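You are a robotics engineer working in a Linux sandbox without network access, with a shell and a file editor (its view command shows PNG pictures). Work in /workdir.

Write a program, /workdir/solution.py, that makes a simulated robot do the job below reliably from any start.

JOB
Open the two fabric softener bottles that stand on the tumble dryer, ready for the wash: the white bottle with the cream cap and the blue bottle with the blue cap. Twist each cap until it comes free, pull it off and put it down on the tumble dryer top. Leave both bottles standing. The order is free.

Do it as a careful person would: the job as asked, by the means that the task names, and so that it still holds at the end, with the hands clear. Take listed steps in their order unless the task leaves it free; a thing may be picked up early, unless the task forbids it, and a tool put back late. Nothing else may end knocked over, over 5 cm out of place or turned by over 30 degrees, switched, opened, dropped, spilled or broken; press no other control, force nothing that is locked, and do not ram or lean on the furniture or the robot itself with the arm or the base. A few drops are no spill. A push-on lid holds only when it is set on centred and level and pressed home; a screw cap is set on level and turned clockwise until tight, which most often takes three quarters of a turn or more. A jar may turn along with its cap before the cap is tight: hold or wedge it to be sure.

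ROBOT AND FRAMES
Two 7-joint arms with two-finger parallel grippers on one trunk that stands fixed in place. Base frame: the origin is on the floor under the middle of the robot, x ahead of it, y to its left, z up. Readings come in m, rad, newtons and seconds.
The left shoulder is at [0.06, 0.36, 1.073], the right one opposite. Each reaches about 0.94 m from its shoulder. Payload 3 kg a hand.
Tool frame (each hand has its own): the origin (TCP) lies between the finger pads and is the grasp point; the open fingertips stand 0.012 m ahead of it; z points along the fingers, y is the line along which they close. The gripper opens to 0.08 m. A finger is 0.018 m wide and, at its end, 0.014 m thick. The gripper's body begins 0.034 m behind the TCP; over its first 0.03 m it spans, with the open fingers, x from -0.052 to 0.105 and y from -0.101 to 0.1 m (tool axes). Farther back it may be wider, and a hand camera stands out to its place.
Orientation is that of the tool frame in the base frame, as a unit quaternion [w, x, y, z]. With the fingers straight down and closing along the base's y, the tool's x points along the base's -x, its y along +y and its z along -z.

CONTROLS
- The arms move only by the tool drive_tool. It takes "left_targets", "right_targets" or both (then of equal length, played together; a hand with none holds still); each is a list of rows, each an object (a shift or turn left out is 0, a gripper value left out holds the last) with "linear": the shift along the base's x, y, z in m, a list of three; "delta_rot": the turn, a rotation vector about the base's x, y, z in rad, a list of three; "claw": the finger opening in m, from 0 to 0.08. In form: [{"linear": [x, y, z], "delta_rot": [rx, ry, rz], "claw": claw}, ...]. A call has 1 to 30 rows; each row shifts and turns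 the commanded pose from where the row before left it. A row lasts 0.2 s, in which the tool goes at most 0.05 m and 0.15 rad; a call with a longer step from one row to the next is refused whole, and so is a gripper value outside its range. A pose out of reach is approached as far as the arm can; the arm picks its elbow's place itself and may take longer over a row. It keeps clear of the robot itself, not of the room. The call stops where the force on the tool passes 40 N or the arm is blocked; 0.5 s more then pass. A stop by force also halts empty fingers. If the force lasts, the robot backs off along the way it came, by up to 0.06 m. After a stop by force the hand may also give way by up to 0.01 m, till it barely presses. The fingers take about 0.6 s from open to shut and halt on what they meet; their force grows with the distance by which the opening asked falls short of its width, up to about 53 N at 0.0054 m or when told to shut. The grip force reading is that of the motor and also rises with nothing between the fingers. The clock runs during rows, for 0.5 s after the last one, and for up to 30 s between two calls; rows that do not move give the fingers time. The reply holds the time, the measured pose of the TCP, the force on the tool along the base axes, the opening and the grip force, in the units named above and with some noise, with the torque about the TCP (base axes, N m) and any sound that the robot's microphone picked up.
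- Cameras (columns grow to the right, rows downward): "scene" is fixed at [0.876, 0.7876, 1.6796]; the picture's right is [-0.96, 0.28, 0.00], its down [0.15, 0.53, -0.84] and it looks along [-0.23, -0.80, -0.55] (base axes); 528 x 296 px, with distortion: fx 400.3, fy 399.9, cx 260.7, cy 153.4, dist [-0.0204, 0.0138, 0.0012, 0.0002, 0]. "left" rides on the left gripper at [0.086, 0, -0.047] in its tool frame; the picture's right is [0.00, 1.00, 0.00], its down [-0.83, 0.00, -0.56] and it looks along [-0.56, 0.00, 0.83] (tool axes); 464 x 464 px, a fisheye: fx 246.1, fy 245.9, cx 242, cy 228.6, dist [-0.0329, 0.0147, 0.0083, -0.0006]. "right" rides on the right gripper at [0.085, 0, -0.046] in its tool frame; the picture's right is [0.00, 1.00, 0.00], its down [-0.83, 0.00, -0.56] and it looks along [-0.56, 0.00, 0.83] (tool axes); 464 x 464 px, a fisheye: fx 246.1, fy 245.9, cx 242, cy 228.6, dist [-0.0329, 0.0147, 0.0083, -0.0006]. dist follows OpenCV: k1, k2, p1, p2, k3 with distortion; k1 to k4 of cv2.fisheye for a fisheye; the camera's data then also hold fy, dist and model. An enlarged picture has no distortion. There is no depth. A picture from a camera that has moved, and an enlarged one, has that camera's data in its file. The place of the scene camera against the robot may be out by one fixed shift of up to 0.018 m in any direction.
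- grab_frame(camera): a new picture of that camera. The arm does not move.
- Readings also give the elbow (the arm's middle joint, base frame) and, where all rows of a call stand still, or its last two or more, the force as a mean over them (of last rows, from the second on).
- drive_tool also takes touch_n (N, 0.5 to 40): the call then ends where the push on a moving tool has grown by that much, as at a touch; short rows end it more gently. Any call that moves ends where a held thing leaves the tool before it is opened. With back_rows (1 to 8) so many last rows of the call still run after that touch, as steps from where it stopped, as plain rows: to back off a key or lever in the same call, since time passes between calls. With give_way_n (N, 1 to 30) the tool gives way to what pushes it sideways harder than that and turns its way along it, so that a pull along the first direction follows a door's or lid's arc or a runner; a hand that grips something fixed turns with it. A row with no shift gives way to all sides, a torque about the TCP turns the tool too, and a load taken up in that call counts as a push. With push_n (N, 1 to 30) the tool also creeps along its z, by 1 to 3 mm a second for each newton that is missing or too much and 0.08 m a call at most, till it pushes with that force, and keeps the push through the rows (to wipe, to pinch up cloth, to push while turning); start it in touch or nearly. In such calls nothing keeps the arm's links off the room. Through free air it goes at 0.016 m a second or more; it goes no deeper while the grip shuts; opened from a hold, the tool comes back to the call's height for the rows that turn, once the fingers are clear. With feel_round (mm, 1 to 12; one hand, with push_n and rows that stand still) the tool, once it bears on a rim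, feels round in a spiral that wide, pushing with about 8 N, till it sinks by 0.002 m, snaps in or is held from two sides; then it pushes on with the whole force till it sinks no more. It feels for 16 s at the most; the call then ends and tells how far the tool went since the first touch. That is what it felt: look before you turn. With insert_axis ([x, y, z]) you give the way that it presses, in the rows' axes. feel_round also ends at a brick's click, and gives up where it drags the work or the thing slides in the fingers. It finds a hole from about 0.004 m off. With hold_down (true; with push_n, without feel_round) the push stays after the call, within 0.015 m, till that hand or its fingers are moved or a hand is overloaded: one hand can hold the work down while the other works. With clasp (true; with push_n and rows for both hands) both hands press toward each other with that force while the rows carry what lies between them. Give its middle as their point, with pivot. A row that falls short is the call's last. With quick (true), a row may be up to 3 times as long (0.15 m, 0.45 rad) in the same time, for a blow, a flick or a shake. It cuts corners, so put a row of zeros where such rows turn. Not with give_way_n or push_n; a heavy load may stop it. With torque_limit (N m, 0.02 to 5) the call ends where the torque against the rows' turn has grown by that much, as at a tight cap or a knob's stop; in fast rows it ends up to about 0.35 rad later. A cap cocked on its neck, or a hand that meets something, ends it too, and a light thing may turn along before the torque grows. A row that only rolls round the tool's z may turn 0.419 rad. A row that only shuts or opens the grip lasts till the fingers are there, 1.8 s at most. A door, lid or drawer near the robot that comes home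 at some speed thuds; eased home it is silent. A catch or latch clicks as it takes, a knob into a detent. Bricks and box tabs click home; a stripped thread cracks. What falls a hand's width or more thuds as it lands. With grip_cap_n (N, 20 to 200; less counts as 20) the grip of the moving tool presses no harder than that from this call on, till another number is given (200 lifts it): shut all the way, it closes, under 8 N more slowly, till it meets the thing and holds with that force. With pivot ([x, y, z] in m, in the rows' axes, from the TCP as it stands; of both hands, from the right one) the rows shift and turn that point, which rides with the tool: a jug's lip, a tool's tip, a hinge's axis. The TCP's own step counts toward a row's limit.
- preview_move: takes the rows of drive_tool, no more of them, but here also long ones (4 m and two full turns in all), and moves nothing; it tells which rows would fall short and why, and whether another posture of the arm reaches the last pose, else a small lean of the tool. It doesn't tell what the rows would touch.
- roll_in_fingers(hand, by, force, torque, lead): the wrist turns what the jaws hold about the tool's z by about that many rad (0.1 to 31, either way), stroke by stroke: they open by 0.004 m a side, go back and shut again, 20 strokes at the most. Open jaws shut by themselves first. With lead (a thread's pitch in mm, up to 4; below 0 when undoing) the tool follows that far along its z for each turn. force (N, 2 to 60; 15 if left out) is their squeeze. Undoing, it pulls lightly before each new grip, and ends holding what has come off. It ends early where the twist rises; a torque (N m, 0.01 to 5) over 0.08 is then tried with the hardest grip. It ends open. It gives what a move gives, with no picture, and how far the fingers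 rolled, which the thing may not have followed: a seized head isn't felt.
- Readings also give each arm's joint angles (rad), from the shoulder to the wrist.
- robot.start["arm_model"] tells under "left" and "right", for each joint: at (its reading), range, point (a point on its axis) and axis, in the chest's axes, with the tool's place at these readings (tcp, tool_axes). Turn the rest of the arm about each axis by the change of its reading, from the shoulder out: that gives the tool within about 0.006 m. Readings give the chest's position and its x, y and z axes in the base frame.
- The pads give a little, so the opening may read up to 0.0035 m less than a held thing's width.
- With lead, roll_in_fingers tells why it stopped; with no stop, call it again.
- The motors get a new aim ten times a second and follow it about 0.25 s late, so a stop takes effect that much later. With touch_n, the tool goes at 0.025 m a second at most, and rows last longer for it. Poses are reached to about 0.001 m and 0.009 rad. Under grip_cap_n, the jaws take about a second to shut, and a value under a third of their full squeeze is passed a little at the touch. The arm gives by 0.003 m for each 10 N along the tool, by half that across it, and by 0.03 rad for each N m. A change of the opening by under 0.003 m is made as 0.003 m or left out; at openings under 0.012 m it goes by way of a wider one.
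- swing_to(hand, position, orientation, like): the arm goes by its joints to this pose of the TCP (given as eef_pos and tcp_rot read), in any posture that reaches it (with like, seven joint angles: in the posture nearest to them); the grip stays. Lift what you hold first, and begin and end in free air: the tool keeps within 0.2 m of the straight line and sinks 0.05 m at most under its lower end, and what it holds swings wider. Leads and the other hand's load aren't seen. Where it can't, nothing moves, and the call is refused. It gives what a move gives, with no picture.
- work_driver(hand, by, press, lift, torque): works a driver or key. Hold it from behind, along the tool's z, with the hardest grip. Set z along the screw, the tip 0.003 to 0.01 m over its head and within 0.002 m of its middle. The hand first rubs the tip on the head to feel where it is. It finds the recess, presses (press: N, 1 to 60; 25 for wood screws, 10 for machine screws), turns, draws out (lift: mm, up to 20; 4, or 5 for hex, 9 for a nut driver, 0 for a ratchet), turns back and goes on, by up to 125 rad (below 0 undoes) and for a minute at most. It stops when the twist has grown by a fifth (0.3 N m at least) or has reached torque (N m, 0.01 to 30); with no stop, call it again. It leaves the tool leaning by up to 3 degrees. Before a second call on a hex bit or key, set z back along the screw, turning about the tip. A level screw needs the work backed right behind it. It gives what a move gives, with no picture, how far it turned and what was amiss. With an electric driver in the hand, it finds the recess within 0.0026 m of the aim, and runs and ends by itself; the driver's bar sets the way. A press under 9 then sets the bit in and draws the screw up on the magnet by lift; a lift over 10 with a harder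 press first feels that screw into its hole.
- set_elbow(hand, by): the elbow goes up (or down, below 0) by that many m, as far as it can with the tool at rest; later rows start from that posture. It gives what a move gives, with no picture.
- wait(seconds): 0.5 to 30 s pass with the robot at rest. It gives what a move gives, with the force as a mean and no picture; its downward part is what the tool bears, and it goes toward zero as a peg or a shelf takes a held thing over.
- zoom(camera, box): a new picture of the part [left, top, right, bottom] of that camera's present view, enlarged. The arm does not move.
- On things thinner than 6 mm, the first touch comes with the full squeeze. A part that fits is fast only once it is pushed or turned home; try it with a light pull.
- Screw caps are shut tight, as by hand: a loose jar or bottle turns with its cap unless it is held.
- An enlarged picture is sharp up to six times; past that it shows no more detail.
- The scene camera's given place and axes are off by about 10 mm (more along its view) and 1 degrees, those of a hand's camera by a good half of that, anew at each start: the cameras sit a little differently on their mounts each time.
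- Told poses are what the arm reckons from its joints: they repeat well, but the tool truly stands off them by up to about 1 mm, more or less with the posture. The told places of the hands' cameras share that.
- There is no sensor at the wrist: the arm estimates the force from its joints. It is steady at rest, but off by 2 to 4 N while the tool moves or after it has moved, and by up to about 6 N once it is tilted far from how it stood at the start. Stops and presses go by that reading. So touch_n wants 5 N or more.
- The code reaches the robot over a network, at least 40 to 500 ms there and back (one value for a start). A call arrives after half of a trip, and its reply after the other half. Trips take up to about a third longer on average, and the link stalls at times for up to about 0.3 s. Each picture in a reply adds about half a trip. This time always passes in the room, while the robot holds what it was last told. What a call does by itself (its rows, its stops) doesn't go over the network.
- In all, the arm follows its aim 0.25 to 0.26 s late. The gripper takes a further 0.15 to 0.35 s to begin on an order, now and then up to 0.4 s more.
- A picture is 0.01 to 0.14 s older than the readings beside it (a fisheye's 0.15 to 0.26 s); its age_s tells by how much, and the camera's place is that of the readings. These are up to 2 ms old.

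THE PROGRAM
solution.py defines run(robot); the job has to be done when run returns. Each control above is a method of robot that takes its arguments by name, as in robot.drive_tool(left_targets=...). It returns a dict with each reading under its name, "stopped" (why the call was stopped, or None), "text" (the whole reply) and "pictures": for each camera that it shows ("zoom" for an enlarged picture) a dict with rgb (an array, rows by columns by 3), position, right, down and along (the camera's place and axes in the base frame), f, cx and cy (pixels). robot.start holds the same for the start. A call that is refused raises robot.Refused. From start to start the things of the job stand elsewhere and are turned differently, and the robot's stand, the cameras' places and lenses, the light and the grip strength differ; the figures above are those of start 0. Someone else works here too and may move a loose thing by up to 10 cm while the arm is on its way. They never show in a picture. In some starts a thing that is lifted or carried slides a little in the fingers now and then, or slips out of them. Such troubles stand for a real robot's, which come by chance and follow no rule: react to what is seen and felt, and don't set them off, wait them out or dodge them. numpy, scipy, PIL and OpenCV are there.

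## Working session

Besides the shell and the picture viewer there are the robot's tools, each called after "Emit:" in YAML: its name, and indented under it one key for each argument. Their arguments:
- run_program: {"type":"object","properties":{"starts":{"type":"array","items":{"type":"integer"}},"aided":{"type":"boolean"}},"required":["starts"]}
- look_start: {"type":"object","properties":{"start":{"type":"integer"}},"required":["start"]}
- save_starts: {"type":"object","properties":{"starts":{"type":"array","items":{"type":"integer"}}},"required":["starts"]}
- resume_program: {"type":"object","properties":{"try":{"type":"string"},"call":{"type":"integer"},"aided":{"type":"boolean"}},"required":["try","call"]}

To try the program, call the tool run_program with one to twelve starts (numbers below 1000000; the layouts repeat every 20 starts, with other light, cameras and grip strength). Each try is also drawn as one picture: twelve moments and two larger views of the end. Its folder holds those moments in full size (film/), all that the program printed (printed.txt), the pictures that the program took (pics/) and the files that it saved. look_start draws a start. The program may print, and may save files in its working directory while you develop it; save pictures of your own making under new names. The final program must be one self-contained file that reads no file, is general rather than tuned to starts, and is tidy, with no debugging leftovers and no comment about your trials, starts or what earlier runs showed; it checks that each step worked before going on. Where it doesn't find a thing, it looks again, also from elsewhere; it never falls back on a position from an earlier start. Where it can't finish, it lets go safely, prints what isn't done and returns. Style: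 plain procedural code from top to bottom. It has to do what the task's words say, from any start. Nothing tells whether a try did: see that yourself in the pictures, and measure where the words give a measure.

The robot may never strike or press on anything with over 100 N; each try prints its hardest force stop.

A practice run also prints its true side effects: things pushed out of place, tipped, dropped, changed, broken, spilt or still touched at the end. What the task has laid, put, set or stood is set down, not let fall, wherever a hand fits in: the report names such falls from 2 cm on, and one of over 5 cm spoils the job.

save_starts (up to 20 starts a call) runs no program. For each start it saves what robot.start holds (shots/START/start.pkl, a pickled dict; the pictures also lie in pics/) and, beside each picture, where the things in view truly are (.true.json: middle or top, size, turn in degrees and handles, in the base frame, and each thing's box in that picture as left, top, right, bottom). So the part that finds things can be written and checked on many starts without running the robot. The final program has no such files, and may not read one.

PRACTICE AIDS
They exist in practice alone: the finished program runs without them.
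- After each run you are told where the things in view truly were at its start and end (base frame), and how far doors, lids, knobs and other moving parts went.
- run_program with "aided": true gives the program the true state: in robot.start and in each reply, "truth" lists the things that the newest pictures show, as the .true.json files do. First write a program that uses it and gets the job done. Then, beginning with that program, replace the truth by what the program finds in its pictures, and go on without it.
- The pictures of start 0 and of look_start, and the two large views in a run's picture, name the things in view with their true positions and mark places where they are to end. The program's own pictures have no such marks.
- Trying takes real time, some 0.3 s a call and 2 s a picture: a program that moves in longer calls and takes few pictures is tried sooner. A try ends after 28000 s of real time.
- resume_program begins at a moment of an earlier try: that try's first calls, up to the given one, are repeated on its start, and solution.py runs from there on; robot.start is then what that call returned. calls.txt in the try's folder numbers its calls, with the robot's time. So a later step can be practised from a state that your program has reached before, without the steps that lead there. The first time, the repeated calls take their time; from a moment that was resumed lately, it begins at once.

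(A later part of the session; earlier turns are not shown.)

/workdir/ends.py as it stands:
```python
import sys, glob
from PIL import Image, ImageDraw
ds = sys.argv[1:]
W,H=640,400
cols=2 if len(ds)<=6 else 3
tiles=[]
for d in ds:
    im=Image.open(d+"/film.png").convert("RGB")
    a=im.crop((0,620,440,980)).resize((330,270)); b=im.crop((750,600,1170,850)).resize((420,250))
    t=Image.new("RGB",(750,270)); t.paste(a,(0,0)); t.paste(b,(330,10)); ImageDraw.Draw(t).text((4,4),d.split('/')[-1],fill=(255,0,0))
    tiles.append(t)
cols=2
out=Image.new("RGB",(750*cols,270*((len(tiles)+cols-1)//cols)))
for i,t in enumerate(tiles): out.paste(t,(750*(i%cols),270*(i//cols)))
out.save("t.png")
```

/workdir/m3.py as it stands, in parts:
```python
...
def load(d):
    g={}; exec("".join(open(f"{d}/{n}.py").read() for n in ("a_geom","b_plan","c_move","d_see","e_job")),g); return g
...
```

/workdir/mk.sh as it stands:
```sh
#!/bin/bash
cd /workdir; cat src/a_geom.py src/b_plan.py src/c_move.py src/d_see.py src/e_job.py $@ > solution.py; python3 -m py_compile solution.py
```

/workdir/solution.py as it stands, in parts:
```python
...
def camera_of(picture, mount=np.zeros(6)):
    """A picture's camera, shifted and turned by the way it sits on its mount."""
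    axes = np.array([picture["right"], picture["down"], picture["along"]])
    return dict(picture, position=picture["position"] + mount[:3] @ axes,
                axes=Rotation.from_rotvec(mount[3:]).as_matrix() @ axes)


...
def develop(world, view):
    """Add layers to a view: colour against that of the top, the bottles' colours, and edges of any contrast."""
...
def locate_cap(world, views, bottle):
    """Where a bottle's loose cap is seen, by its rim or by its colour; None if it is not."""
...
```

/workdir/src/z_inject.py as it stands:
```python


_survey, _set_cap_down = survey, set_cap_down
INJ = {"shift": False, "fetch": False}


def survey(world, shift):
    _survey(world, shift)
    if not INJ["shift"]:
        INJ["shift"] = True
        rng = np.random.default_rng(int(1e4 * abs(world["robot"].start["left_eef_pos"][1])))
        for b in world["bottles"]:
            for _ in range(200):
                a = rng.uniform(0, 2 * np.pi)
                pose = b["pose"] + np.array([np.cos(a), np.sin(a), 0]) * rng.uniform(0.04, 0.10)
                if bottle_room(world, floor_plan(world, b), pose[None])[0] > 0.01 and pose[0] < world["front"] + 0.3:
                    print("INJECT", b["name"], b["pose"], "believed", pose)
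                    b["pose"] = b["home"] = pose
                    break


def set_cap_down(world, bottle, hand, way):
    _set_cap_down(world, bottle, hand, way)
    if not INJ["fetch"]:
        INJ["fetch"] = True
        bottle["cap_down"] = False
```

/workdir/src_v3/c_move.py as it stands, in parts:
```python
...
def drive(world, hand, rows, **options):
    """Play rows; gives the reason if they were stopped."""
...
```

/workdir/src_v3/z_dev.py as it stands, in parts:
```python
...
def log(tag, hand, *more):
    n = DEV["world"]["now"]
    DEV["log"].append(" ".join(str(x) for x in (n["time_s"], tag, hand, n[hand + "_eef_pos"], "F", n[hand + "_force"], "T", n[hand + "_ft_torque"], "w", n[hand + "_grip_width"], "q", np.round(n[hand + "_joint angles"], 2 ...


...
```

```bash
cd /workdir; for s in 160 163 166 171; do echo == $s; grep -E "STEP|TROUBLE|CAP|REFUSED" runs/025_start$s/log.txt | awk '{printf "%s | ", $0} END {print ""}'; done; grep -E "STEP|FIT.*blue" runs/025_start160/log.txt; python3 ends.py runs/025_start*
```

```text
== 160
0.0 STEP let_go [] | 12.7 STEP survey [] | 25.7 STEP loosen_one ['blue'] | 32.9 STEP carry ['blue'] | 36.7 TROUBLE carry the blue bottle is not where it was | 36.7 TROUBLE loosen_one the blue bottle is not where it was | 36.7 STEP let_go [] | 41.9 STEP survey [] | 55.3 STEP loosen_one ['blue'] | 65.7 STEP carry ['blue'] | 98.5 STEP loosen ['blue'] | 167.2 STEP stand_home ['blue'] | 170.1 STEP carry ['blue'] | 189.6 STEP carry ['blue'] | 205.0 STEP carry ['blue'] | 233.0 STEP loosen_one ['white'] | 251.0 STEP carry ['white'] | 268.9 STEP loosen ['white'] | 336.4 STEP stand_home ['white'] | 340.9 STEP carry ['white'] | 361.6 STEP open_one ['blue'] | 369.1 STEP run_off ['blue'] | 411.1 STEP set_cap_down ['blue'] | 424.1 STEP open_one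 ['white'] | 430.6 STEP run_off ['white'] | 450.4 STEP set_cap_down ['white'] | 463.3 STEP fetch_cap ['blue'] | 472.6 CAP blue [0.68  0.242 0.867] 0.42 expected [0.681 0.238 0.867] | 479.3 STEP set_cap_down ['blue'] | 491.1 STEP let_go [] | 494.9 STEP survey [] | 
== 163
0.0 STEP let_go [] | 12.9 STEP survey [] | 26.4 STEP loosen_one ['blue'] | 36.9 STEP carry ['blue'] | 42.0 TROUBLE carry the blue bottle is not where it was | 42.0 TROUBLE loosen_one the blue bottle is not where it was | 42.0 STEP let_go [] | 47.5 STEP survey [] | 61.9 STEP loosen_one ['blue'] | 70.9 STEP carry ['blue'] | 106.3 STEP loosen ['blue'] | REFUSED swing_to {'hand': 'right', 'position': [0.36119333222857675, -0.42027536990837, 1.3648861812746667], 'orientation': [0.00023397996683252866, 0.9589791667210993, -0.00030287951300089544, 0.2834762976198926], 'like': [-0.03966477735049662, -1.0257856259039082, -0.10669424899939, 2.3150971743608064, -0.026782299254946712, 1.2777826280011488, -3.2627199420753814]} it found no way there; nothing moved | 200.3 STEP stand_home ['blue'] | 204.2 STEP carry ['blue'] | 238.6 STEP loosen_one ['white'] | 258.1 STEP carry ['white'] | 277.9 STEP loosen ['white'] | 349.8 STEP stand_home ['white'] | 353.2 STEP carry ['white'] | 371.0 STEP open_one ['blue'] | 376.6 STEP run_off ['blue'] | 406.6 STEP set_cap_down ['blue'] | 419.8 STEP open_one ['white'] | 426.9 STEP run_off ['white'] | 446.4 STEP set_cap_down ['white'] | 460.3 STEP fetch_cap ['blue'] | 469.9 CAP blue [0.672 0.242 0.867] 0.43 expected [0.679 0.238 0.867] | 477.0 STEP set_cap_down ['blue'] | 489.1 STEP let_go [] | 492.4 STEP survey [] | 
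== 166
0.0 STEP let_go [] | 13.3 STEP survey [] | 31.6 STEP loosen_one ['blue'] | 46.3 STEP carry ['blue'] | 51.2 TROUBLE carry the blue bottle is not where it was | 51.2 TROUBLE loosen_one the blue bottle is not where it was | 51.2 STEP let_go [] | 56.9 STEP survey [] | 75.4 STEP loosen_one ['blue'] | 91.3 STEP carry ['blue'] | 125.2 STEP loosen ['blue'] | 221.4 STEP stand_home ['blue'] | 252.6 STEP carry ['blue'] | 273.4 STEP carry ['blue'] | 291.7 STEP carry ['blue'] | 316.8 STEP loosen_one ['white'] | 326.2 STEP carry ['white'] | 352.7 STEP loosen ['white'] | 433.7 STEP stand_home ['white'] | 444.8 STEP carry ['white'] | 472.1 STEP open_one ['blue'] | 488.6 STEP run_off ['blue'] | 537.4 STEP set_cap_down ['blue'] | 551.8 STEP open_one ['white'] | 563.1 STEP run_off ['white'] | 601.2 STEP set_cap_down ['white'] | 615.2 STEP fetch_cap ['blue'] | 622.3 CAP blue [0.772 0.014 0.866] 0.41 expected [0.776 0.015 0.866] | 630.1 STEP set_cap_down ['blue'] | 643.5 STEP let_go [] | 649.5 STEP survey [] | 
== 171
0.0 STEP let_go [] | 13.5 STEP survey [] | 31.7 STEP loosen_one ['white'] | 41.2 STEP carry ['white'] | 45.5 TROUBLE carry the white bottle is not where it was | 45.5 TROUBLE loosen_one the white bottle is not where it was | 45.5 STEP let_go [] | 52.1 STEP survey [] | 70.5 STEP loosen_one ['white'] | 78.4 STEP carry ['white'] | 109.7 STEP loosen ['white'] | 190.2 STEP stand_home ['white'] | 214.9 STEP carry ['white'] | 244.4 STEP loosen_one ['blue'] | 262.4 STEP carry ['blue'] | 283.1 STEP loosen ['blue'] | 366.2 STEP stand_home ['blue'] | 366.2 STEP carry ['blue'] | 398.6 STEP open_one ['white'] | 411.3 STEP run_off ['white'] | 446.8 STEP set_cap_down ['white'] | 462.4 STEP open_one ['blue'] | 466.2 STEP run_off ['blue'] | 486.2 STEP set_cap_down ['blue'] | 501.5 STEP fetch_cap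 ['white'] | 512.1 CAP white [0.692 0.218 0.866] 0.26 expected [0.706 0.215 0.866] | 520.1 STEP set_cap_down ['white'] | 533.3 STEP let_go [] | 539.0 STEP survey [] | 
0.0 STEP let_go []
12.7 STEP survey []
25.7 FIT #5 n6 blue [0.882 0.045 0.803] capped 1 off [-0.2  0.4 10. ] q 2.37
25.7 STEP loosen_one ['blue']
32.9 STEP carry ['blue']
36.7 FIT #6 n1 blue [0.838 0.067 0.768] capped 1 off [ -3.3 -14.   -2. ] q 0.31
36.7 STEP let_go []
41.9 STEP survey []
55.3 FIT #12 n6 blue [0.882 0.046 0.838] capped 1 off [-0.2  0.1  0. ] q 2.30
55.3 STEP loosen_one ['blue']
65.7 STEP carry ['blue']
70.2 FIT #13 n1 blue [0.876 0.044 0.838] capped 1 off [-6. -2.  0.] q 1.54
72.5 FIT #14 n1 blue [0.875 0.044 0.803] capped 1 off [-0.7 -0.  -2. ] q 1.52
98.5 FIT #15 n1 blue [ 0.684 -0.193 -0.243] capped 1 off [ 1.3  2.  -2. ] q 2.19
98.5 STEP loosen ['blue']
106.3 FIT #16 n1 blue [ 0.682 -0.193 -0.225] capped 1 off [-2.7 -0.   0. ] q 2.39
109.6 FIT #17 n1 blue [ 0.682 -0.192 -0.225] capped 1 off [0.5 0.8 0. ] q 1.45
117.9 FIT #18 n1 blue [ 0.684 -0.195 -0.225] capped 1 off [ 2.7 -2.   0. ] q 1.97
119.2 FIT #19 n1 blue [ 0.683 -0.193 -0.225] capped 1 off [-1.3  1.3  0. ] q 1.94
162.0 FIT #20 n1 blue [ 0.682 -0.193 -0.225] capped 1 off [-0.7  0.7  0. ] q 2.37
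167.2 STEP stand_home ['blue']
170.1 STEP carry ['blue']
174.1 FIT #21 n1 blue [ 0.685 -0.194 -0.225] capped 1 off [ 2.6 -1.3  0. ] q 2.16
175.6 FIT #22 n1 blue [ 0.684 -0.193 -0.26 ] capped 1 off [-1.3  0.7 -2. ] q 2.14
188.4 FIT #23 n1 blue [ 0.7   -0.182 -0.042] capped 1 off [1.3 2.7 4. ] q 2.13
189.6 STEP carry ['blue']
191.5 FIT #24 n1 blue [ 0.701 -0.182 -0.077] capped 1 off [ 0.7 -0.   0. ] q 2.11
193.2 FIT #25 n1 blue [ 0.7   -0.182 -0.112] capped 1 off [-1.3 -0.  -2. ] q 1.81
203.9 FIT #26 n1 blue [ 0.706 -0.178 -0.064] capped 1 off [ 0.   1.3 -2. ] q 1.87
205.0 STEP carry ['blue']
206.4 FIT #27 n1 blue [ 0.707 -0.18  -0.012] capped 1 off [ 0.7 -2.   2. ] q 2.04
208.0 FIT #28 n1 blue [ 0.706 -0.179 -0.064] capped 1 off [-0.7  0.7 -2. ] q 1.73
233.0 FIT #29 n1 blue [0.881 0.041 0.874] capped 1 off [ 5.3 -2.7  8. ] q 1.86
233.0 STEP loosen_one ['white']
251.0 STEP carry ['white']
268.9 STEP loosen ['white']
336.4 STEP stand_home ['white']
340.9 STEP carry ['white']
361.6 STEP open_one ['blue']
369.1 STEP run_off ['blue']
373.4 FIT #41 n1 blue [0.881 0.04  0.769] capped 1 off [ 0.  -0.7 -2. ] q 1.87
375.1 FIT #42 n1 blue [0.879 0.041 0.821] capped 1 off [-1.3  0.7  2. ] q 1.96
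411.1 STEP set_cap_down ['blue']
424.1 STEP open_one ['white']
430.6 STEP run_off ['white']
450.4 STEP set_cap_down ['white']
463.3 STEP fetch_cap ['blue']
479.3 STEP set_cap_down ['blue']
491.1 STEP let_go []
494.9 STEP survey []
509.0 FIT #51 n6 blue [0.851 0.03  0.244] capped 1 off [-2.8 -3.   2. ] q 0.94
509.0 FIT #51 n6 blue [0.889 0.044 1.153] capped 0 off [ 9.5  3.2 20. ] q 2.28
```

View /workdir/t.png

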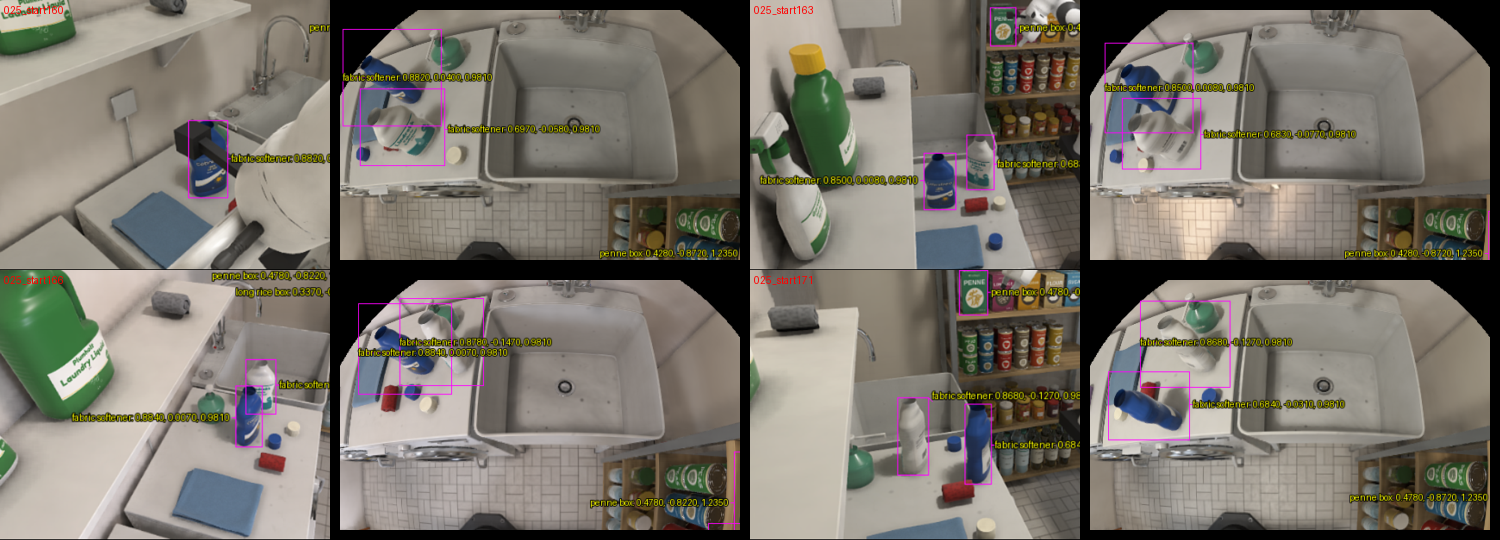

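```bash
cd /workdir; awk '$1>=369 && $1<=412' runs/025_start160/log.txt | cut -c1-200; for d in runs/02[345]_*; do echo -n "$d "; grep -E "FIT.*n6.*capped 0" $d/log.txt | tail -2 | sed -E 's/.*n6 ([a-z]+).*off \[(.*)\] q (.*)/\1 \2 q\3/' | tr '\n' '|'; echo; done
```

```text
369.1   swing right [0.4597, -0.4391, 1.3295] F [0.7, 1.1, -0.1] T [0.29, -0.03, 0.09] w 0.0798 q [0.03, -0.78, -0.18, 2.29, -0.06, 1.04, -3.26] dq 0.05  
369.1 STEP run_off ['blue']
371.6   swing left [0.6624, 0.2993, 1.32] F [1.1, -2.1, 0.5] T [0.27, 0.09, 0.09] w 0.0801 q [0.2, -0.21, -0.09, 1.92, -0.03, 0.76, -3.2] dq 0.00  
373.4   swing left [0.7929, 0.0753, 1.2001] F [1.7, -0.1, 1.1] T [0.24, 0.06, -0.03] w 0.0801 q [0.33, 0.37, 0.05, 1.53, -0.04, 0.49, -3.12] dq 0.05  
373.4 FIT #41 n1 blue [0.881 0.04  0.769] capped 1 off [ 0.  -0.7 -2. ] q 1.87
375.1   drive5 left [0.8456, 0.0548, 1.1408] F [1.6, 0.7, -0.2] T [0.05, 0.02, 0.0] w 0.0801 q [0.33, 0.61, 0.06, 1.31, -0.06, 0.47, -3.12]  
375.1 FIT #42 n1 blue [0.879 0.041 0.821] capped 1 off [-1.3  0.7  2. ] q 1.96
378.8   drive3 left [0.8804, 0.0395, 1.0992] F [0.5, -0.2, -1.1] T [0.14, -0.08, -0.03] w 0.0801 q [0.33, 0.8, 0.06, 1.09, -0.07, 0.5, -3.11]  
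379.5   drive1 left [0.8792, 0.0408, 1.0999] F [0.5, -3.0, -0.4] T [0.42, -0.11, 0.16] w 0.0801 q [0.34, 0.79, 0.06, 1.11, -0.07, 0.48, -3.1]  
381.2   drive1 left [0.8788, 0.0404, 1.1] F [2.3, -1.0, -0.5] T [0.19, 0.14, -0.03] w 0.049 q [0.34, 0.79, 0.06, 1.1, -0.07, 0.49, -3.1]  
382.1   drive2 left [0.8787, 0.0404, 1.1] F [-0.3, -2.1, 5.3] T [0.17, 0.21, 0.02] w 0.049 q [0.33, 0.79, 0.06, 1.11, -0.07, 0.48, -3.1]  
383.4   drive3 left [0.8792, 0.0424, 1.1] F [1.8, 0.2, 6.4] T [0.24, 0.21, 0.01] w 0.049 q [0.59, 0.85, -0.32, 1.01, -0.17, 0.63, -2.52]  
385.6   drive5 left [0.8799, 0.041, 1.1043] F [1.6, -1.2, -11.5] T [0.26, -0.23, 0.17] w 0.049 q [0.58, 0.86, -0.32, 0.99, -0.17, 0.65, -2.52]  
386.8   drive3 left [0.88, 0.0405, 1.1004] F [0.1, -0.6, -9.2] T [0.25, -0.17, 0.1] w 0.049 q [0.59, 0.86, -0.32, 1.0, -0.18, 0.64, -2.52]  
389.2   drive1 left [0.8803, 0.0408, 1.1003] F [-0.2, -0.5, 0.1] T [0.26, -0.13, 0.05] w 0.0801 q [0.58, 0.86, -0.32, 1.0, -0.18, 0.64, -2.52]  
390.9   drive5 left [0.8783, 0.0409, 1.1028] F [0.0, -1.9, 0.1] T [0.23, -0.08, 0.16] w 0.0801 q [0.35, 0.78, 0.03, 1.11, -0.05, 0.49, -3.11]  
391.6   drive1 left [0.8791, 0.0408, 1.0993] F [1.1, -0.8, 0.0] T [0.24, -0.01, -0.02] w 0.0801 q [0.35, 0.79, 0.04, 1.11, -0.05, 0.48, -3.11]  
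393.2   drive1 left [0.8792, 0.0412, 1.0991] F [-0.2, -1.4, -0.5] T [0.21, -0.05, 0.14] w 0.049 q [0.35, 0.79, 0.04, 1.11, -0.05, 0.48, -3.11]  
394.2   drive2 left [0.8791, 0.0413, 1.0991] F [2.3, -2.0, 4.5] T [0.25, -0.06, 0.12] w 0.049 q [0.35, 0.79, 0.04, 1.11, -0.05, 0.48, -3.11]  
395.3   drive3 left [0.8789, 0.0417, 1.0997] F [2.2, -1.2, 5.9] T [0.23, 0.08, 0.18] w 0.049 q [0.57, 0.85, -0.3, 1.02, -0.2, 0.62, -2.52]  
396.9   drive5 left [0.8797, 0.0414, 1.1038] F [0.8, -1.4, -10.3] T [0.16, -0.17, 0.2] w 0.049 q [0.57, 0.85, -0.29, 1.0, -0.2, 0.64, -2.52]  
398.1   drive3 left [0.8803, 0.0415, 1.0995] F [0.8, -0.6, -7.4] T [0.21, -0.01, 0.09] w 0.049 q [0.57, 0.86, -0.29, 1.0, -0.2, 0.64, -2.52]  
400.4   drive1 left [0.8803, 0.0416, 1.0996] F [-0.4, -1.1, 0.1] T [0.22, -0.14, 0.04] w 0.0801 q [0.57, 0.86, -0.29, 1.0, -0.2, 0.63, -2.52]  
402.0   drive5 left [0.8781, 0.0403, 1.103] F [-0.6, -1.0, -0.5] T [0.15, -0.18, 0.01] w 0.0801 q [0.34, 0.79, 0.05, 1.11, -0.08, 0.49, -3.09]  
402.8   drive1 left [0.8789, 0.0402, 1.0999] F [0.4, -0.7, -0.3] T [0.19, -0.17, 0.11] w 0.0801 q [0.33, 0.79, 0.06, 1.11, -0.07, 0.48, -3.1]  
404.6   drive1 left [0.8791, 0.0405, 1.0997] F [0.7, 0.8, -0.2] T [0.19, 0.01, 0.09] w 0.049 q [0.33, 0.79, 0.06, 1.11, -0.07, 0.48, -3.1]  
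405.6   drive2 left [0.8792, 0.0413, 1.0995] F [1.3, 1.7, 4.0] T [0.22, -0.05, 0.03] w 0.049 q [0.33, 0.79, 0.06, 1.11, -0.07, 0.48, -3.1]  
406.7   drive3 left [0.8785, 0.0397, 1.0997] F [-0.8, -1.6, 5.9] T [0.28, -0.16, 0.2] w 0.0487 q [0.56, 0.85, -0.28, 1.01, -0.22, 0.62, -2.5]  
408.2   drive5 left [0.8792, 0.0403, 1.1076] F [-0.2, -1.1, -2.2] T [0.09, -0.16, 0.13] w 0.0487 q [0.56, 0.85, -0.27, 0.99, -0.22, 0.65, -2.51]  
409.6   drive4 left [0.8791, 0.0403, 1.1161] F [-0.8, -2.7, -1.5] T [0.21, -0.33, 0.07] w 0.0487 q [0.56, 0.84, -0.26, 0.97, -0.22, 0.67, -2.52]  
411.1   drive5 left [0.8789, 0.0404, 1.1302] F [1.5, -2.2, -2.2] T [0.2, -0.18, 0.01] w 0.0487 q [0.55, 0.84, -0.26, 0.94, -0.22, 0.7, -2.53]  
411.1 STEP set_cap_down ['blue']
runs/023_start115 blue -0.2  4.2  4.  q2.37|white -0.2 -1.5  4.  q1.16|
runs/023_start116 blue 5.8 1.5 4.  q2.14|white -2.1  0.4  4.  q0.94|
runs/023_start117 blue  2.6  1.9 -4.  q2.23|white -0.   2.2  8.  q1.27|
runs/023_start118 blue 6.6 4.  4.  q2.23|white 6.2 2.8 0.  q0.87|
runs/023_start119 blue -1.1 -3.3 -4.  q2.14|white -4.8 -3.2  4.  q1.01|
runs/023_start120 blue  9.1  8.9 12.  q2.18|white 7.4 9.8 4.  q1.09|
runs/023_start121 blue  5.6 -1.3  0.  q2.09|white  1.5 -1.5  8.  q1.08|
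runs/023_start123 blue 1.7 0.7 4.  q2.49|white 3.1 1.6 4.  q0.98|
runs/023_start125 blue 1.3 0.7 0.  q2.31|white 0.9 1.3 0.  q1.45|
runs/023_start126 blue 3.1 7.1 4.  q2.24|white 1.6 4.8 8.  q1.24|
runs/023_start128 blue 4.1 2.  4.  q2.40|white 0.7 6.6 0.  q1.18|
runs/023_start132 blue 10.   0.2  0.  q2.49|white 8.4 3.  0.  q0.95|
runs/024_start142 blue  1.1  4.4 12.  q2.32|white -2.6  3.4  0.  q1.24|
runs/024_start144 blue 3.  4.4 0.  q2.29|white  1.8  1.3 20.  q0.81|
runs/024_start145 blue 5.8 1.6 0.  q2.44|white 5.9 7.  0.  q1.27|
runs/024_start147 blue 2.3 3.8 4.  q2.36|white -1.9  7.3  4.  q1.13|
runs/024_start149 blue  5. -1.  8. q2.18|white  7.1 -8.5  4.  q0.97|
runs/024_start150 blue  3.6 -0.1  0.  q2.32|white -0.5 -5.   0.  q0.91|
runs/024_start151 blue -2.2 -0.1  4.  q2.14|white -0.8  1.6  4.  q1.02|
runs/024_start152 blue 3. 8. 8. q2.31|white -0.2  8.1  4.  q1.15|
runs/024_start153 blue  0.1 -0.   0.  q2.22|white -0.1  0.8  0.  q1.06|
runs/024_start154 blue 1.1 2.6 8.  q2.33|white -0.3  6.6  0.  q1.23|
runs/024_start156 blue 4.7 7.3 4.  q2.32|white 1.  5.2 4.  q1.05|
runs/024_start158 blue 1.3 0.1 4.  q2.53|white -0.4 -1.1  8.  q1.01|
runs/025_start160 blue  9.5  3.2 20.  q2.28|white 2.3 6.8 4.  q0.89|
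runs/025_start163 blue 2.8 0.7 4.  q2.33|white 0.1 4.6 4.  q1.22|
runs/025_start166 blue 3.5 3.3 4.  q2.35|white -0.2  1.1  8.  q1.30|
runs/025_start171 blue 0.5 2.7 8.  q2.11|white 1.2 2.2 8.  q0.79|
```

```bash
cd /workdir; cat > d1.py <<'E'
import re,glob,collections,numpy as np
T=collections.defaultdict(list)
for d in sorted(glob.glob("runs/01[67]_*")+glob.glob("runs/02[3456789]_*")):
    try: L=open(d+"/log.txt").read().split("\n")
    except: continue
    res={}
    for i,l in enumerate(L):
        m=re.search(r"STEP run_off \['(\w+)'\]",l)
        if m:
            j=i+1; seg=[]
            while j<len(L) and "STEP" not in L[j]: seg.append(L[j]); j+=1
            ws=[float(re.search(r" w ([\d.]+)",s).group(1)) for s in seg if " w " in s]
            n=sum(1 for a,b in zip(ws,ws[1:]) if a>0.07 and b<0.06)
            k=[t for t,s in enumerate(seg) if "drive2" in s and " w 0.04" in s]
            rows=int(re.search(r"drive(\d+)",seg[k[0]+1]).group(1)) if k else 0
            res[m.group(1)]=[n,rows]
        m=re.search(r"n6 (\w+) .* capped 0 off \[(.*)\] q",l)
        if m and m.group(1) in res and len(res[m.group(1)])==2:
            res[m.group(1)].append(float(m.group(2).split()[2]))
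    for k,v in res.items():
        if len(v)==3: T[(v[1],v[0])].append(v[2])
for k in sorted(T): print("rows",k[0],"strokes",k[1],T[k],"mean %.1f"%np.mean(T[k]))
E
python3 d1.py
```

```text
rows 3 strokes 2 [0.0, 4.0, 4.0, 0.0, 0.0, 4.0] mean 2.0
rows 3 strokes 3 [16.0, 16.0, 4.0, 4.0, 8.0, 12.0, 8.0, 4.0, 20.0, 4.0] mean 9.6
rows 5 strokes 1 [-4.0] mean -4.0
rows 5 strokes 2 [4.0, 16.0, 4.0, 4.0, 4.0, 12.0, 0.0, 0.0, 8.0, 12.0, -4.0, 12.0, 8.0, 4.0, 0.0, 0.0, 4.0, 8.0, 0.0, 4.0, 8.0, 8.0, 8.0] mean 5.4
rows 8 strokes 1 [12.0, 8.0, 12.0, 4.0, 4.0, 8.0, 8.0, 4.0, 4.0, 0.0, 0.0, 12.0, 4.0, 4.0, 0.0] mean 5.6
rows 10 strokes 1 [4.0, -4.0, 4.0, 4.0, -4.0, -4.0, -4.0, 4.0, 4.0, 0.0, 8.0, 4.0, 4.0, 0.0, 4.0, 4.0, 4.0, 0.0, 4.0, -4.0, 4.0, 8.0, 4.0, 0.0, 0.0, 20.0, 4.0, 0.0, 4.0, 8.0, 0.0, 4.0, 8.0, 4.0, 4.0, 4.0, 8.0] mean 3.1
```

```bash
cd /workdir; rm src/z_inject.py.bak 2>/dev/null; ./mk.sh; awk 'length>120 {print FILENAME": "FNR": "length}' solution.py; python3 - <<'E'
import ast,re,collections
src=open("/workdir/solution.py").read(); t=ast.parse(src)
loads=collections.Counter(n.id for n in ast.walk(t) if isinstance(n,ast.Name) and isinstance(n.ctx,ast.Load))
for n in t.body:
    names=[]
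    if isinstance(n,(ast.FunctionDef,ast.ClassDef)): names=[n.name]
    elif isinstance(n,ast.Assign): names=[x.id for tg in n.targets for x in ast.walk(tg) if isinstance(x,ast.Name)]
    elif isinstance(n,(ast.Import,ast.ImportFrom)): names=[a.asname or a.name for a in n.names]
    for k in names:
        if not loads[k]: print("unused",k)
for f in [n for n in t.body if isinstance(n,ast.FunctionDef)]:
    ld={x.id for x in ast.walk(f) if isinstance(x,ast.Name) and isinstance(x.ctx,ast.Load)}
    st={x.id for x in ast.walk(f) if isinstance(x,ast.Name) and isinstance(x.ctx,ast.Store)}|{a.arg for a in f.args.args}
    if st-ld-{"_"}: print(f.name,"unused locals",st-ld-{"_"})
    if not ast.get_docstring(f): print("  nodoc",f.name,len(f.body))
print(len(src.split("\n")))
E
grep -n "open(\|pickle\|truth\|import " solution.py
cat > k4.py <<'E'
import pickle, sys, numpy as np
exec(open("solution.py").read())
S=pickle.load(open("surveys.pkl","rb"))
for s in S:
    if s["first"] or not any(k in s["run"] for k in ("153","147","103","107","start8","start10")): continue
    w=s["world"]; views=[develop(w,camera_of(p,w["mounts"][h])) for h,p in s["pics"]]
    print(s["run"],s["end"],[(b["name"],b["cap_at"] is not None,np.round(r,3).tolist() if (r:=locate_cap(w,views,b)) is not None else None) for b in w["bottles"]])
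E
python3 k4.py
```

```text
unused run
  nodoc wrap 1
  nodoc read_arms 4
  nodoc hand_balls 1
  nodoc bearing 2
  nodoc command 2
  nodoc joints 1
  nodoc tool_pose 2
  nodoc tool_heading 2
  nodoc opening 1
  nodoc upward_force 1
  nodoc set_jaws 3
  nodoc posture_for 2
  nodoc retire 1
  nodoc blur 1
  nodoc square 2
  nodoc picture_from 1
  nodoc view_from 1
  nodoc is_home 2
  nodoc check_grip 1
  nodoc run 5
1377
7:import cv2
8:import numpy as np
9:from scipy import ndimage
10:from scipy.optimize import least_squares
11:from scipy.sparse import csr_matrix
12:from scipy.sparse.csgraph import dijkstra
13:from scipy.spatial import cKDTree
14:from scipy.spatial.transform import Rotation
runs/016_start10 34 [('blue', True, [0.705, 0.214, 0.87]), ('white', True, [0.68, 0.064, 0.87])]
runs/016_start8 43 [('blue', True, [0.653, 0.224, 0.87]), ('white', True, [0.628, -0.126, 0.87])]
runs/017_start101 31 [('blue', True, [0.674, 0.243, 0.87]), ('white', True, [0.649, 0.168, 0.87])]
runs/017_start102 43 [('blue', True, [0.649, 0.018, 0.87]), ('white', True, [0.649, 0.218, 0.87])]
runs/017_start103 41 [('blue', False, None), ('white', False, None)]
runs/017_start103 49 [('blue', False, None), ('white', True, [0.624, 0.114, 0.87])]
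runs/017_start103 55 [('blue', False, None), ('white', True, [0.624, 0.118, 0.87])]
runs/017_start103 61 [('blue', False, None), ('white', True, [0.624, 0.118, 0.87])]
runs/017_start104 34 [('blue', True, [0.649, 0.212, 0.87]), ('white', True, [0.624, 0.087, 0.87])]
runs/017_start105 43 [('blue', True, [0.699, -0.036, 0.87]), ('white', True, [0.649, -0.111, 0.87])]
runs/017_start106 40 [('blue', True, [0.755, 0.012, 0.87]), ('white', True, [0.73, -0.063, 0.87])]
runs/017_start107 37 [('blue', True, [0.653, 0.214, 0.87]), ('white', False, [0.596, 0.206, 0.885])]
runs/017_start109 49 [('blue', True, [0.703, -0.065, 0.87]), ('white', True, [0.678, 0.235, 0.87])]
runs/024_start147 40 [('blue', True, [0.674, 0.193, 0.867]), ('white', True, [0.624, 0.068, 0.867])]
runs/024_start153 37 [('blue', True, [0.674, 0.159, 0.866]), ('white', True, [0.623, 0.06, 0.867])]
runs/024_start153 43 [('blue', True, [0.676, 0.162, 0.87]), ('white', False, [0.62, 0.054, 0.87])]
runs/024_start153 49 [('blue', True, [0.672, 0.162, 0.87]), ('white', False, None)]
```

```bash
cd /workdir; cp solution.py final_candidate1.py; md5sum solution.py
```

```text
539144fa09167f5f4215fda2fcf33bb4  solution.py
```

Emit:
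run_program:
  starts: [200,201,202,203,204,205,206,207,208,209]

```text
start 200: the program ran to its end; ended at 487 s after 269 calls; force stops 0; side effects: none; picture: runs/026_start200/film.png
truly, at the start (base frame, m): fabric softener middle [0.696, -0.061, 0.981], turned -43.0 degrees; tumble dryer top top [0.855, 0.05, 0.85], turned -90.0 degrees; fabric softener middle [0.876, 0.043, 0.981], turned -132.0 degrees; lid middle [0.696, -0.061, 1.098], turned -43.0 degrees; lid middle [0.876, 0.043, 1.098], turned -132.0 degrees; rolled socks middle [0.72, 0.07, 0.88], turned 0.0 degrees
truly, at the end (base frame, m): fabric softener middle [0.697, -0.058, 0.981], turned -43.0 degrees; tumble dryer top top [0.855, 0.05, 0.85], turned -90.0 degrees; fabric softener middle [0.878, 0.044, 0.981], turned -130.0 degrees; penne box middle [0.428, -0.872, 1.235], turned -180.0 degrees
truly, parts that move: soap jar pump slides from 0 (shut) to 13 (open) mm: -0 at the start, -0 to -0 on the way, -0 at the end; tumble dryer program dial turns from 0 (shut) to 315 (open) degrees: -0 at the start, -0 to -0 on the way, -0 at the end; tumble dryer start button slides from 0 (shut) to 2 (open) mm: -0 at the start, -0 to -0 on the way, -0 at the end; tumble dryer power button slides from 0 (shut) to 2 (open) mm: -0 at the start, -0 to -0 on the way, -0 at the end; tumble dryer water tank slides from 0 (shut) to 200 (open) mm: 0 at the start, 0 to 0 on the way, 0 at the end
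Both bottles stand open, and their caps lie on the dryer.

start 201: the program ran to its end; ended at 364 s after 199 calls; force stops 0; side effects: none; picture: runs/026_start201/film.png
truly, at the start (base frame, m): fabric softener middle [0.629, -0.043, 0.981], turned -58.0 degrees; tumble dryer top top [0.855, 0.05, 0.85], turned -90.0 degrees; fabric softener middle [0.784, -0.126, 0.981], turned -135.0 degrees; lid middle [0.629, -0.043, 1.098], turned -58.0 degrees; lid middle [0.784, -0.126, 1.098], turned -135.0 degrees
truly, at the end (base frame, m): fabric softener middle [0.631, -0.041, 0.981], turned -58.0 degrees; tumble dryer top top [0.855, 0.05, 0.85], turned -90.0 degrees; fabric softener middle [0.787, -0.123, 0.981], turned -132.0 degrees; penne box middle [0.428, -0.872, 1.235], turned -180.0 degrees
truly, parts that move: soap jar pump slides from 0 (shut) to 13 (open) mm: -0 at the start, -0 to -0 on the way, -0 at the end; tumble dryer program dial turns from 0 (shut) to 315 (open) degrees: -0 at the start, -0 to -0 on the way, -0 at the end
Both bottles stand open, and their caps lie on the dryer.

start 202: the program ran to its end; ended at 424 s after 218 calls; force stops 0; side effects: none; picture: runs/026_start202/film.png
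truly, at the start (base frame, m): fabric softener middle [0.679, -0.126, 0.981], turned 58.0 degrees; tumble dryer top top [0.855, 0.05, 0.85], turned -90.0 degrees; fabric softener middle [0.837, -0.091, 0.981], turned 28.0 degrees; lid middle [0.679, -0.126, 1.098], turned 58.0 degrees; lid middle [0.837, -0.091, 1.098], turned 28.0 degrees
truly, at the end (base frame, m): fabric softener middle [0.682, -0.123, 0.981], turned 61.0 degrees; tumble dryer top top [0.855, 0.05, 0.85], turned -90.0 degrees; fabric softener middle [0.84, -0.089, 0.982], turned 31.0 degrees; penne box middle [0.428, -0.872, 1.235], turned -180.0 degrees
truly, parts that move: soap jar pump slides from 0 (shut) to 13 (open) mm: -0 at the start, -0 to -0 on the way, -0 at the end; tumble dryer program dial turns from 0 (shut) to 315 (open) degrees: -0 at the start, -0 to -0 on the way, -0 at the end; tumble dryer water tank slides from 0 (shut) to 200 (open) mm: 0 at the start, 0 to 0 on the way, 0 at the end; tumble dryer power button slides from 0 (shut) to 2 (open) mm: -0 at the start, -0 to -0 on the way, -0 at the end; tumble dryer start button slides from 0 (shut) to 2 (open) mm: -0 at the start, -0 to -0 on the way, -0 at the end
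Both bottles stand open, and their caps lie on the dryer.

start 203: the program ran to its end; ended at 473 s after 243 calls; force stops 0; side effects: none; picture: runs/026_start203/film.png
truly, at the start (base frame, m): fabric softener middle [0.685, -0.079, 0.981], turned 141.0 degrees; tumble dryer top top [0.855, 0.05, 0.85], turned -90.0 degrees; fabric softener middle [0.849, 0.006, 0.981], turned 174.0 degrees; lid middle [0.685, -0.079, 1.098], turned 141.0 degrees; lid middle [0.849, 0.006, 1.098], turned 174.0 degrees
truly, at the end (base frame, m): fabric softener middle [0.687, -0.077, 0.981], turned 143.0 degrees; tumble dryer top top [0.855, 0.05, 0.85], turned -90.0 degrees; fabric softener middle [0.856, 0.005, 0.981], turned -180.0 degrees; penne box middle [0.428, -0.872, 1.235], turned -180.0 degrees
truly, parts that move: soap jar pump slides from 0 (shut) to 13 (open) mm: -0 at the start, -0 to -0 on the way, -0 at the end; tumble dryer program dial turns from 0 (shut) to 315 (open) degrees: -0 at the start, -0 to -0 on the way, -0 at the end; tumble dryer water tank slides from 0 (shut) to 200 (open) mm: 0 at the start, 0 to 0 on the way, 0 at the end; tumble dryer start button slides from 0 (shut) to 2 (open) mm: -0 at the start, -0 to -0 on the way, -0 at the end; tumble dryer door turns from 0 (shut) to 130 (open) degrees: 0 at the start, 0 to 0 on the way, 0 at the end
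Both bottles stand open, and their caps lie on the dryer.

start 204: the program ran to its end; ended at 503 s after 255 calls; force stops 0; side effects: none; picture: runs/026_start204/film.png
truly, at the start (base frame, m): fabric softener middle [0.7, -0.033, 0.981], turned -1.0 degrees; tumble dryer top top [0.855, 0.1, 0.85], turned -90.0 degrees; fabric softener middle [0.878, 0.015, 0.981], turned 68.0 degrees; lid middle [0.7, -0.033, 1.098], turned -1.0 degrees; lid middle [0.878, 0.015, 1.098], turned 68.0 degrees
truly, at the end (base frame, m): fabric softener middle [0.701, -0.031, 0.981], turned 1.0 degrees; tumble dryer top top [0.855, 0.1, 0.85], turned -90.0 degrees; fabric softener middle [0.858, 0.029, 0.981], turned 78.0 degrees; penne box middle [0.428, -0.822, 1.235], turned -180.0 degrees; long rice box middle [0.287, -0.824, 1.225], turned -179.0 degrees
truly, parts that move: soap jar pump slides from 0 (shut) to 13 (open) mm: -0 at the start, -0 to -0 on the way, -0 at the end; tumble dryer program dial turns from 0 (shut) to 315 (open) degrees: -0 at the start, -0 to -0 on the way, -0 at the end; tumble dryer start button slides from 0 (shut) to 2 (open) mm: -0 at the start, -0 to -0 on the way, -0 at the end; tumble dryer power button slides from 0 (shut) to 2 (open) mm: -0 at the start, -0 to -0 on the way, -0 at the end; tumble dryer water tank slides from 0 (shut) to 200 (open) mm: 0 at the start, 0 to 0 on the way, 0 at the end; tumble dryer door turns from 0 (shut) to 130 (open) degrees: 0 at the start, 0 to 0 on the way, 0 at the end
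Both bottles stand open, and their caps lie on the dryer.

start 205: the program ran to its end; ended at 521 s after 245 calls; force stops 0; side effects: none; picture: runs/026_start205/film.png
truly, at the start (base frame, m): fabric softener middle [0.847, -0.059, 0.981], turned -24.0 degrees; tumble dryer top top [0.855, 0.05, 0.85], turned -90.0 degrees; fabric softener middle [0.908, 0.072, 0.981], turned 103.0 degrees; lid middle [0.908, 0.072, 1.098], turned 103.0 degrees; lid middle [0.847, -0.059, 1.098], turned -24.0 degrees
truly, at the end (base frame, m): fabric softener middle [0.846, -0.054, 0.981], turned -21.0 degrees; tumble dryer top top [0.855, 0.05, 0.85], turned -90.0 degrees; fabric softener middle [0.91, 0.069, 0.981], turned 111.0 degrees; penne box middle [0.428, -0.872, 1.235], turned -180.0 degrees
truly, parts that move: soap jar pump slides from 0 (shut) to 13 (open) mm: -0 at the start, -0 to -0 on the way, -0 at the end; tumble dryer program dial turns from 0 (shut) to 315 (open) degrees: -0 at the start, -0 to -0 on the way, -0 at the end; tap spout turns from 0 (shut) to 60 (open) degrees: 0 at the start, 0 to 0 on the way, 0 at the end; tumble dryer water tank slides from 0 (shut) to 200 (open) mm: 0 at the start, 0 to 0 on the way, 0 at the end; tumble dryer door turns from 0 (shut) to 130 (open) degrees: 0 at the start, 0 to 0 on the way, 0 at the end
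Both bottles stand open, and their caps lie on the dryer.

start 206: the program ran to its end; ended at 544 s after 256 calls; force stops 0; side effects: none; picture: runs/026_start206/film.png
truly, at the start (base frame, m): fabric softener middle [0.879, -0.146, 0.981], turned -170.0 degrees; tumble dryer top top [0.905, 0.1, 0.85], turned -90.0 degrees; fabric softener middle [0.909, -0.008, 0.981], turned -111.0 degrees; lid middle [0.909, -0.008, 1.098], turned -111.0 degrees
truly, at the end (base frame, m): fabric softener middle [0.878, -0.145, 0.981], turned -167.0 degrees; tumble dryer top top [0.905, 0.1, 0.85], turned -90.0 degrees; fabric softener middle [0.888, 0.004, 0.981], turned -113.0 degrees; penne box middle [0.478, -0.822, 1.235], turned -180.0 degrees; long rice box middle [0.337, -0.824, 1.225], turned -179.0 degrees
truly, parts that move: soap jar pump slides from 0 (shut) to 13 (open) mm: -0 at the start, -0 to -0 on the way, -0 at the end; tumble dryer program dial turns from 0 (shut) to 315 (open) degrees: -0 at the start, -0 to -0 on the way, -0 at the end; tumble dryer water tank slides from 0 (shut) to 200 (open) mm: 0 at the start, 0 to 0 on the way, 0 at the end; tumble dryer power button slides from 0 (shut) to 2 (open) mm: -0 at the start, -0 to -0 on the way, -0 at the end; tumble dryer start button slides from 0 (shut) to 2 (open) mm: -0 at the start, -0 to -0 on the way, -0 at the end; tap spout turns from 0 (shut) to 60 (open) degrees: 0 at the start, 0 to 0 on the way, 0 at the end; hot tap turns from 0 (shut) to 85 (open) degrees: -0 at the start, -0 to -0 on the way, -0 at the end; tumble dryer door turns from 0 (shut) to 130 (open) degrees: 0 at the start, 0 to 0 on the way, 0 at the end
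Both bottles stand open, and their caps lie on the dryer.

start 207: the program ran to its end; ended at 553 s after 250 calls; force stops 0; side effects: none; picture: runs/026_start207/film.png
truly, at the start (base frame, m): fabric softener middle [0.658, -0.11, 0.981], turned 32.0 degrees; tumble dryer top top [0.855, 0.05, 0.85], turned -90.0 degrees; fabric softener middle [0.841, 0.031, 0.981], turned -24.0 degrees; lid middle [0.658, -0.11, 1.098], turned 32.0 degrees; lid middle [0.841, 0.031, 1.098], turned -24.0 degrees; rolled socks middle [0.72, 0.07, 0.88], turned 0.0 degrees
truly, at the end (base frame, m): fabric softener middle [0.657, -0.11, 0.981], turned 26.0 degrees; tumble dryer top top [0.855, 0.05, 0.85], turned -90.0 degrees; fabric softener middle [0.842, 0.033, 0.981], turned -18.0 degrees; penne box middle [0.428, -0.872, 1.235], turned -180.0 degrees
truly, parts that move: soap jar pump slides from 0 (shut) to 13 (open) mm: -0 at the start, -0 to -0 on the way, -0 at the end; tumble dryer program dial turns from 0 (shut) to 315 (open) degrees: -0 at the start, -0 to -0 on the way, -0 at the end; tumble dryer water tank slides from 0 (shut) to 200 (open) mm: 0 at the start, 0 to 0 on the way, 0 at the end; tumble dryer start button slides from 0 (shut) to 2 (open) mm: -0 at the start, -0 to -0 on the way, -0 at the end
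Both bottles stand open, and their caps lie on the dryer.

start 208: the program ran to its end; ended at 554 s after 239 calls; force stops 0; side effects: none; picture: runs/026_start208/film.png
truly, at the start (base frame, m): fabric softener middle [0.661, -0.006, 0.981], turned -22.0 degrees; tumble dryer top top [0.855, 0.1, 0.85], turned -90.0 degrees; fabric softener middle [0.924, 0.102, 0.981], turned 4.0 degrees; lid middle [0.661, -0.006, 1.098], turned -22.0 degrees
truly, at the end (base frame, m): fabric softener middle [0.66, -0.011, 0.981], turned -16.0 degrees; tumble dryer top top [0.855, 0.1, 0.85], turned -90.0 degrees; fabric softener middle [0.902, 0.108, 0.981], turned 2.0 degrees; penne box middle [0.428, -0.822, 1.235], turned -180.0 degrees; long rice box middle [0.287, -0.824, 1.225], turned -179.0 degrees
truly, parts that move: soap jar pump slides from 0 (shut) to 13 (open) mm: -0 at the start, -0 to -0 on the way, -0 at the end; tumble dryer program dial turns from 0 (shut) to 315 (open) degrees: -0 at the start, -0 to -0 on the way, -0 at the end; tumble dryer start button slides from 0 (shut) to 2 (open) mm: -0 at the start, -0 to -0 on the way, -0 at the end; tumble dryer water tank slides from 0 (shut) to 200 (open) mm: 0 at the start, 0 to 0 on the way, 0 at the end
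Both bottles stand open, and their caps lie on the dryer.

start 209: the program ran to its end; ended at 454 s after 215 calls; force stops 0; side effects: none; picture: runs/026_start209/film.png
truly, at the start (base frame, m): fabric softener middle [0.833, -0.202, 0.981], turned -162.0 degrees; tumble dryer top top [0.855, 0.05, 0.85], turned -90.0 degrees; fabric softener middle [0.859, -0.001, 0.981], turned -111.0 degrees; lid middle [0.833, -0.202, 1.098], turned -162.0 degrees
truly, at the end (base frame, m): fabric softener middle [0.833, -0.202, 0.981], turned -159.0 degrees; tumble dryer top top [0.855, 0.05, 0.85], turned -90.0 degrees; fabric softener middle [0.856, 0.0, 0.981], turned -109.0 degrees; penne box middle [0.428, -0.872, 1.235], turned -180.0 degrees
truly, parts that move: soap jar pump slides from 0 (shut) to 13 (open) mm: -0 at the start, -0 to -0 on the way, -0 at the end; tumble dryer program dial turns from 0 (shut) to 315 (open) degrees: -0 at the start, -0 to -0 on the way, -0 at the end; tumble dryer water tank slides from 0 (shut) to 200 (open) mm: 0 at the start, 0 to 0 on the way, 0 at the end; tap spout turns from 0 (shut) to 60 (open) degrees: 0 at the start, 0 to 0 on the way, 0 at the end; hot tap turns from 0 (shut) to 85 (open) degrees: -0 at the start, -0 to -0 on the way, -0 at the end
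Both bottles stand open, and their caps lie on the dryer.
```

```bash
cd /workdir; md5sum solution.py final_candidate1.py runs/026_start200/solution.py; ls runs/026_start200 runs/026_start200/film; ls runs/026_start200/pics | tail -8; python3 ends.py runs/026_start*
```

```text
539144fa09167f5f4215fda2fcf33bb4  solution.py
539144fa09167f5f4215fda2fcf33bb4  final_candidate1.py
539144fa09167f5f4215fda2fcf33bb4  runs/026_start200/solution.py
runs/026_start200:
calls.txt
film
film.png
pics
printed.txt
solution.py

runs/026_start200/film:
00_0s.png
01_24s.png
02_60s.png
03_78s.png
04_104s.png
05_131s.png
06_165s.png
07_207s.png
08_271s.png
09_320s.png
10_400s.png
11_487s.png
303_left.json
303_left.png
305_right.json
305_right.png
307_right.json
307_right.png
309_right.json
309_right.png
```

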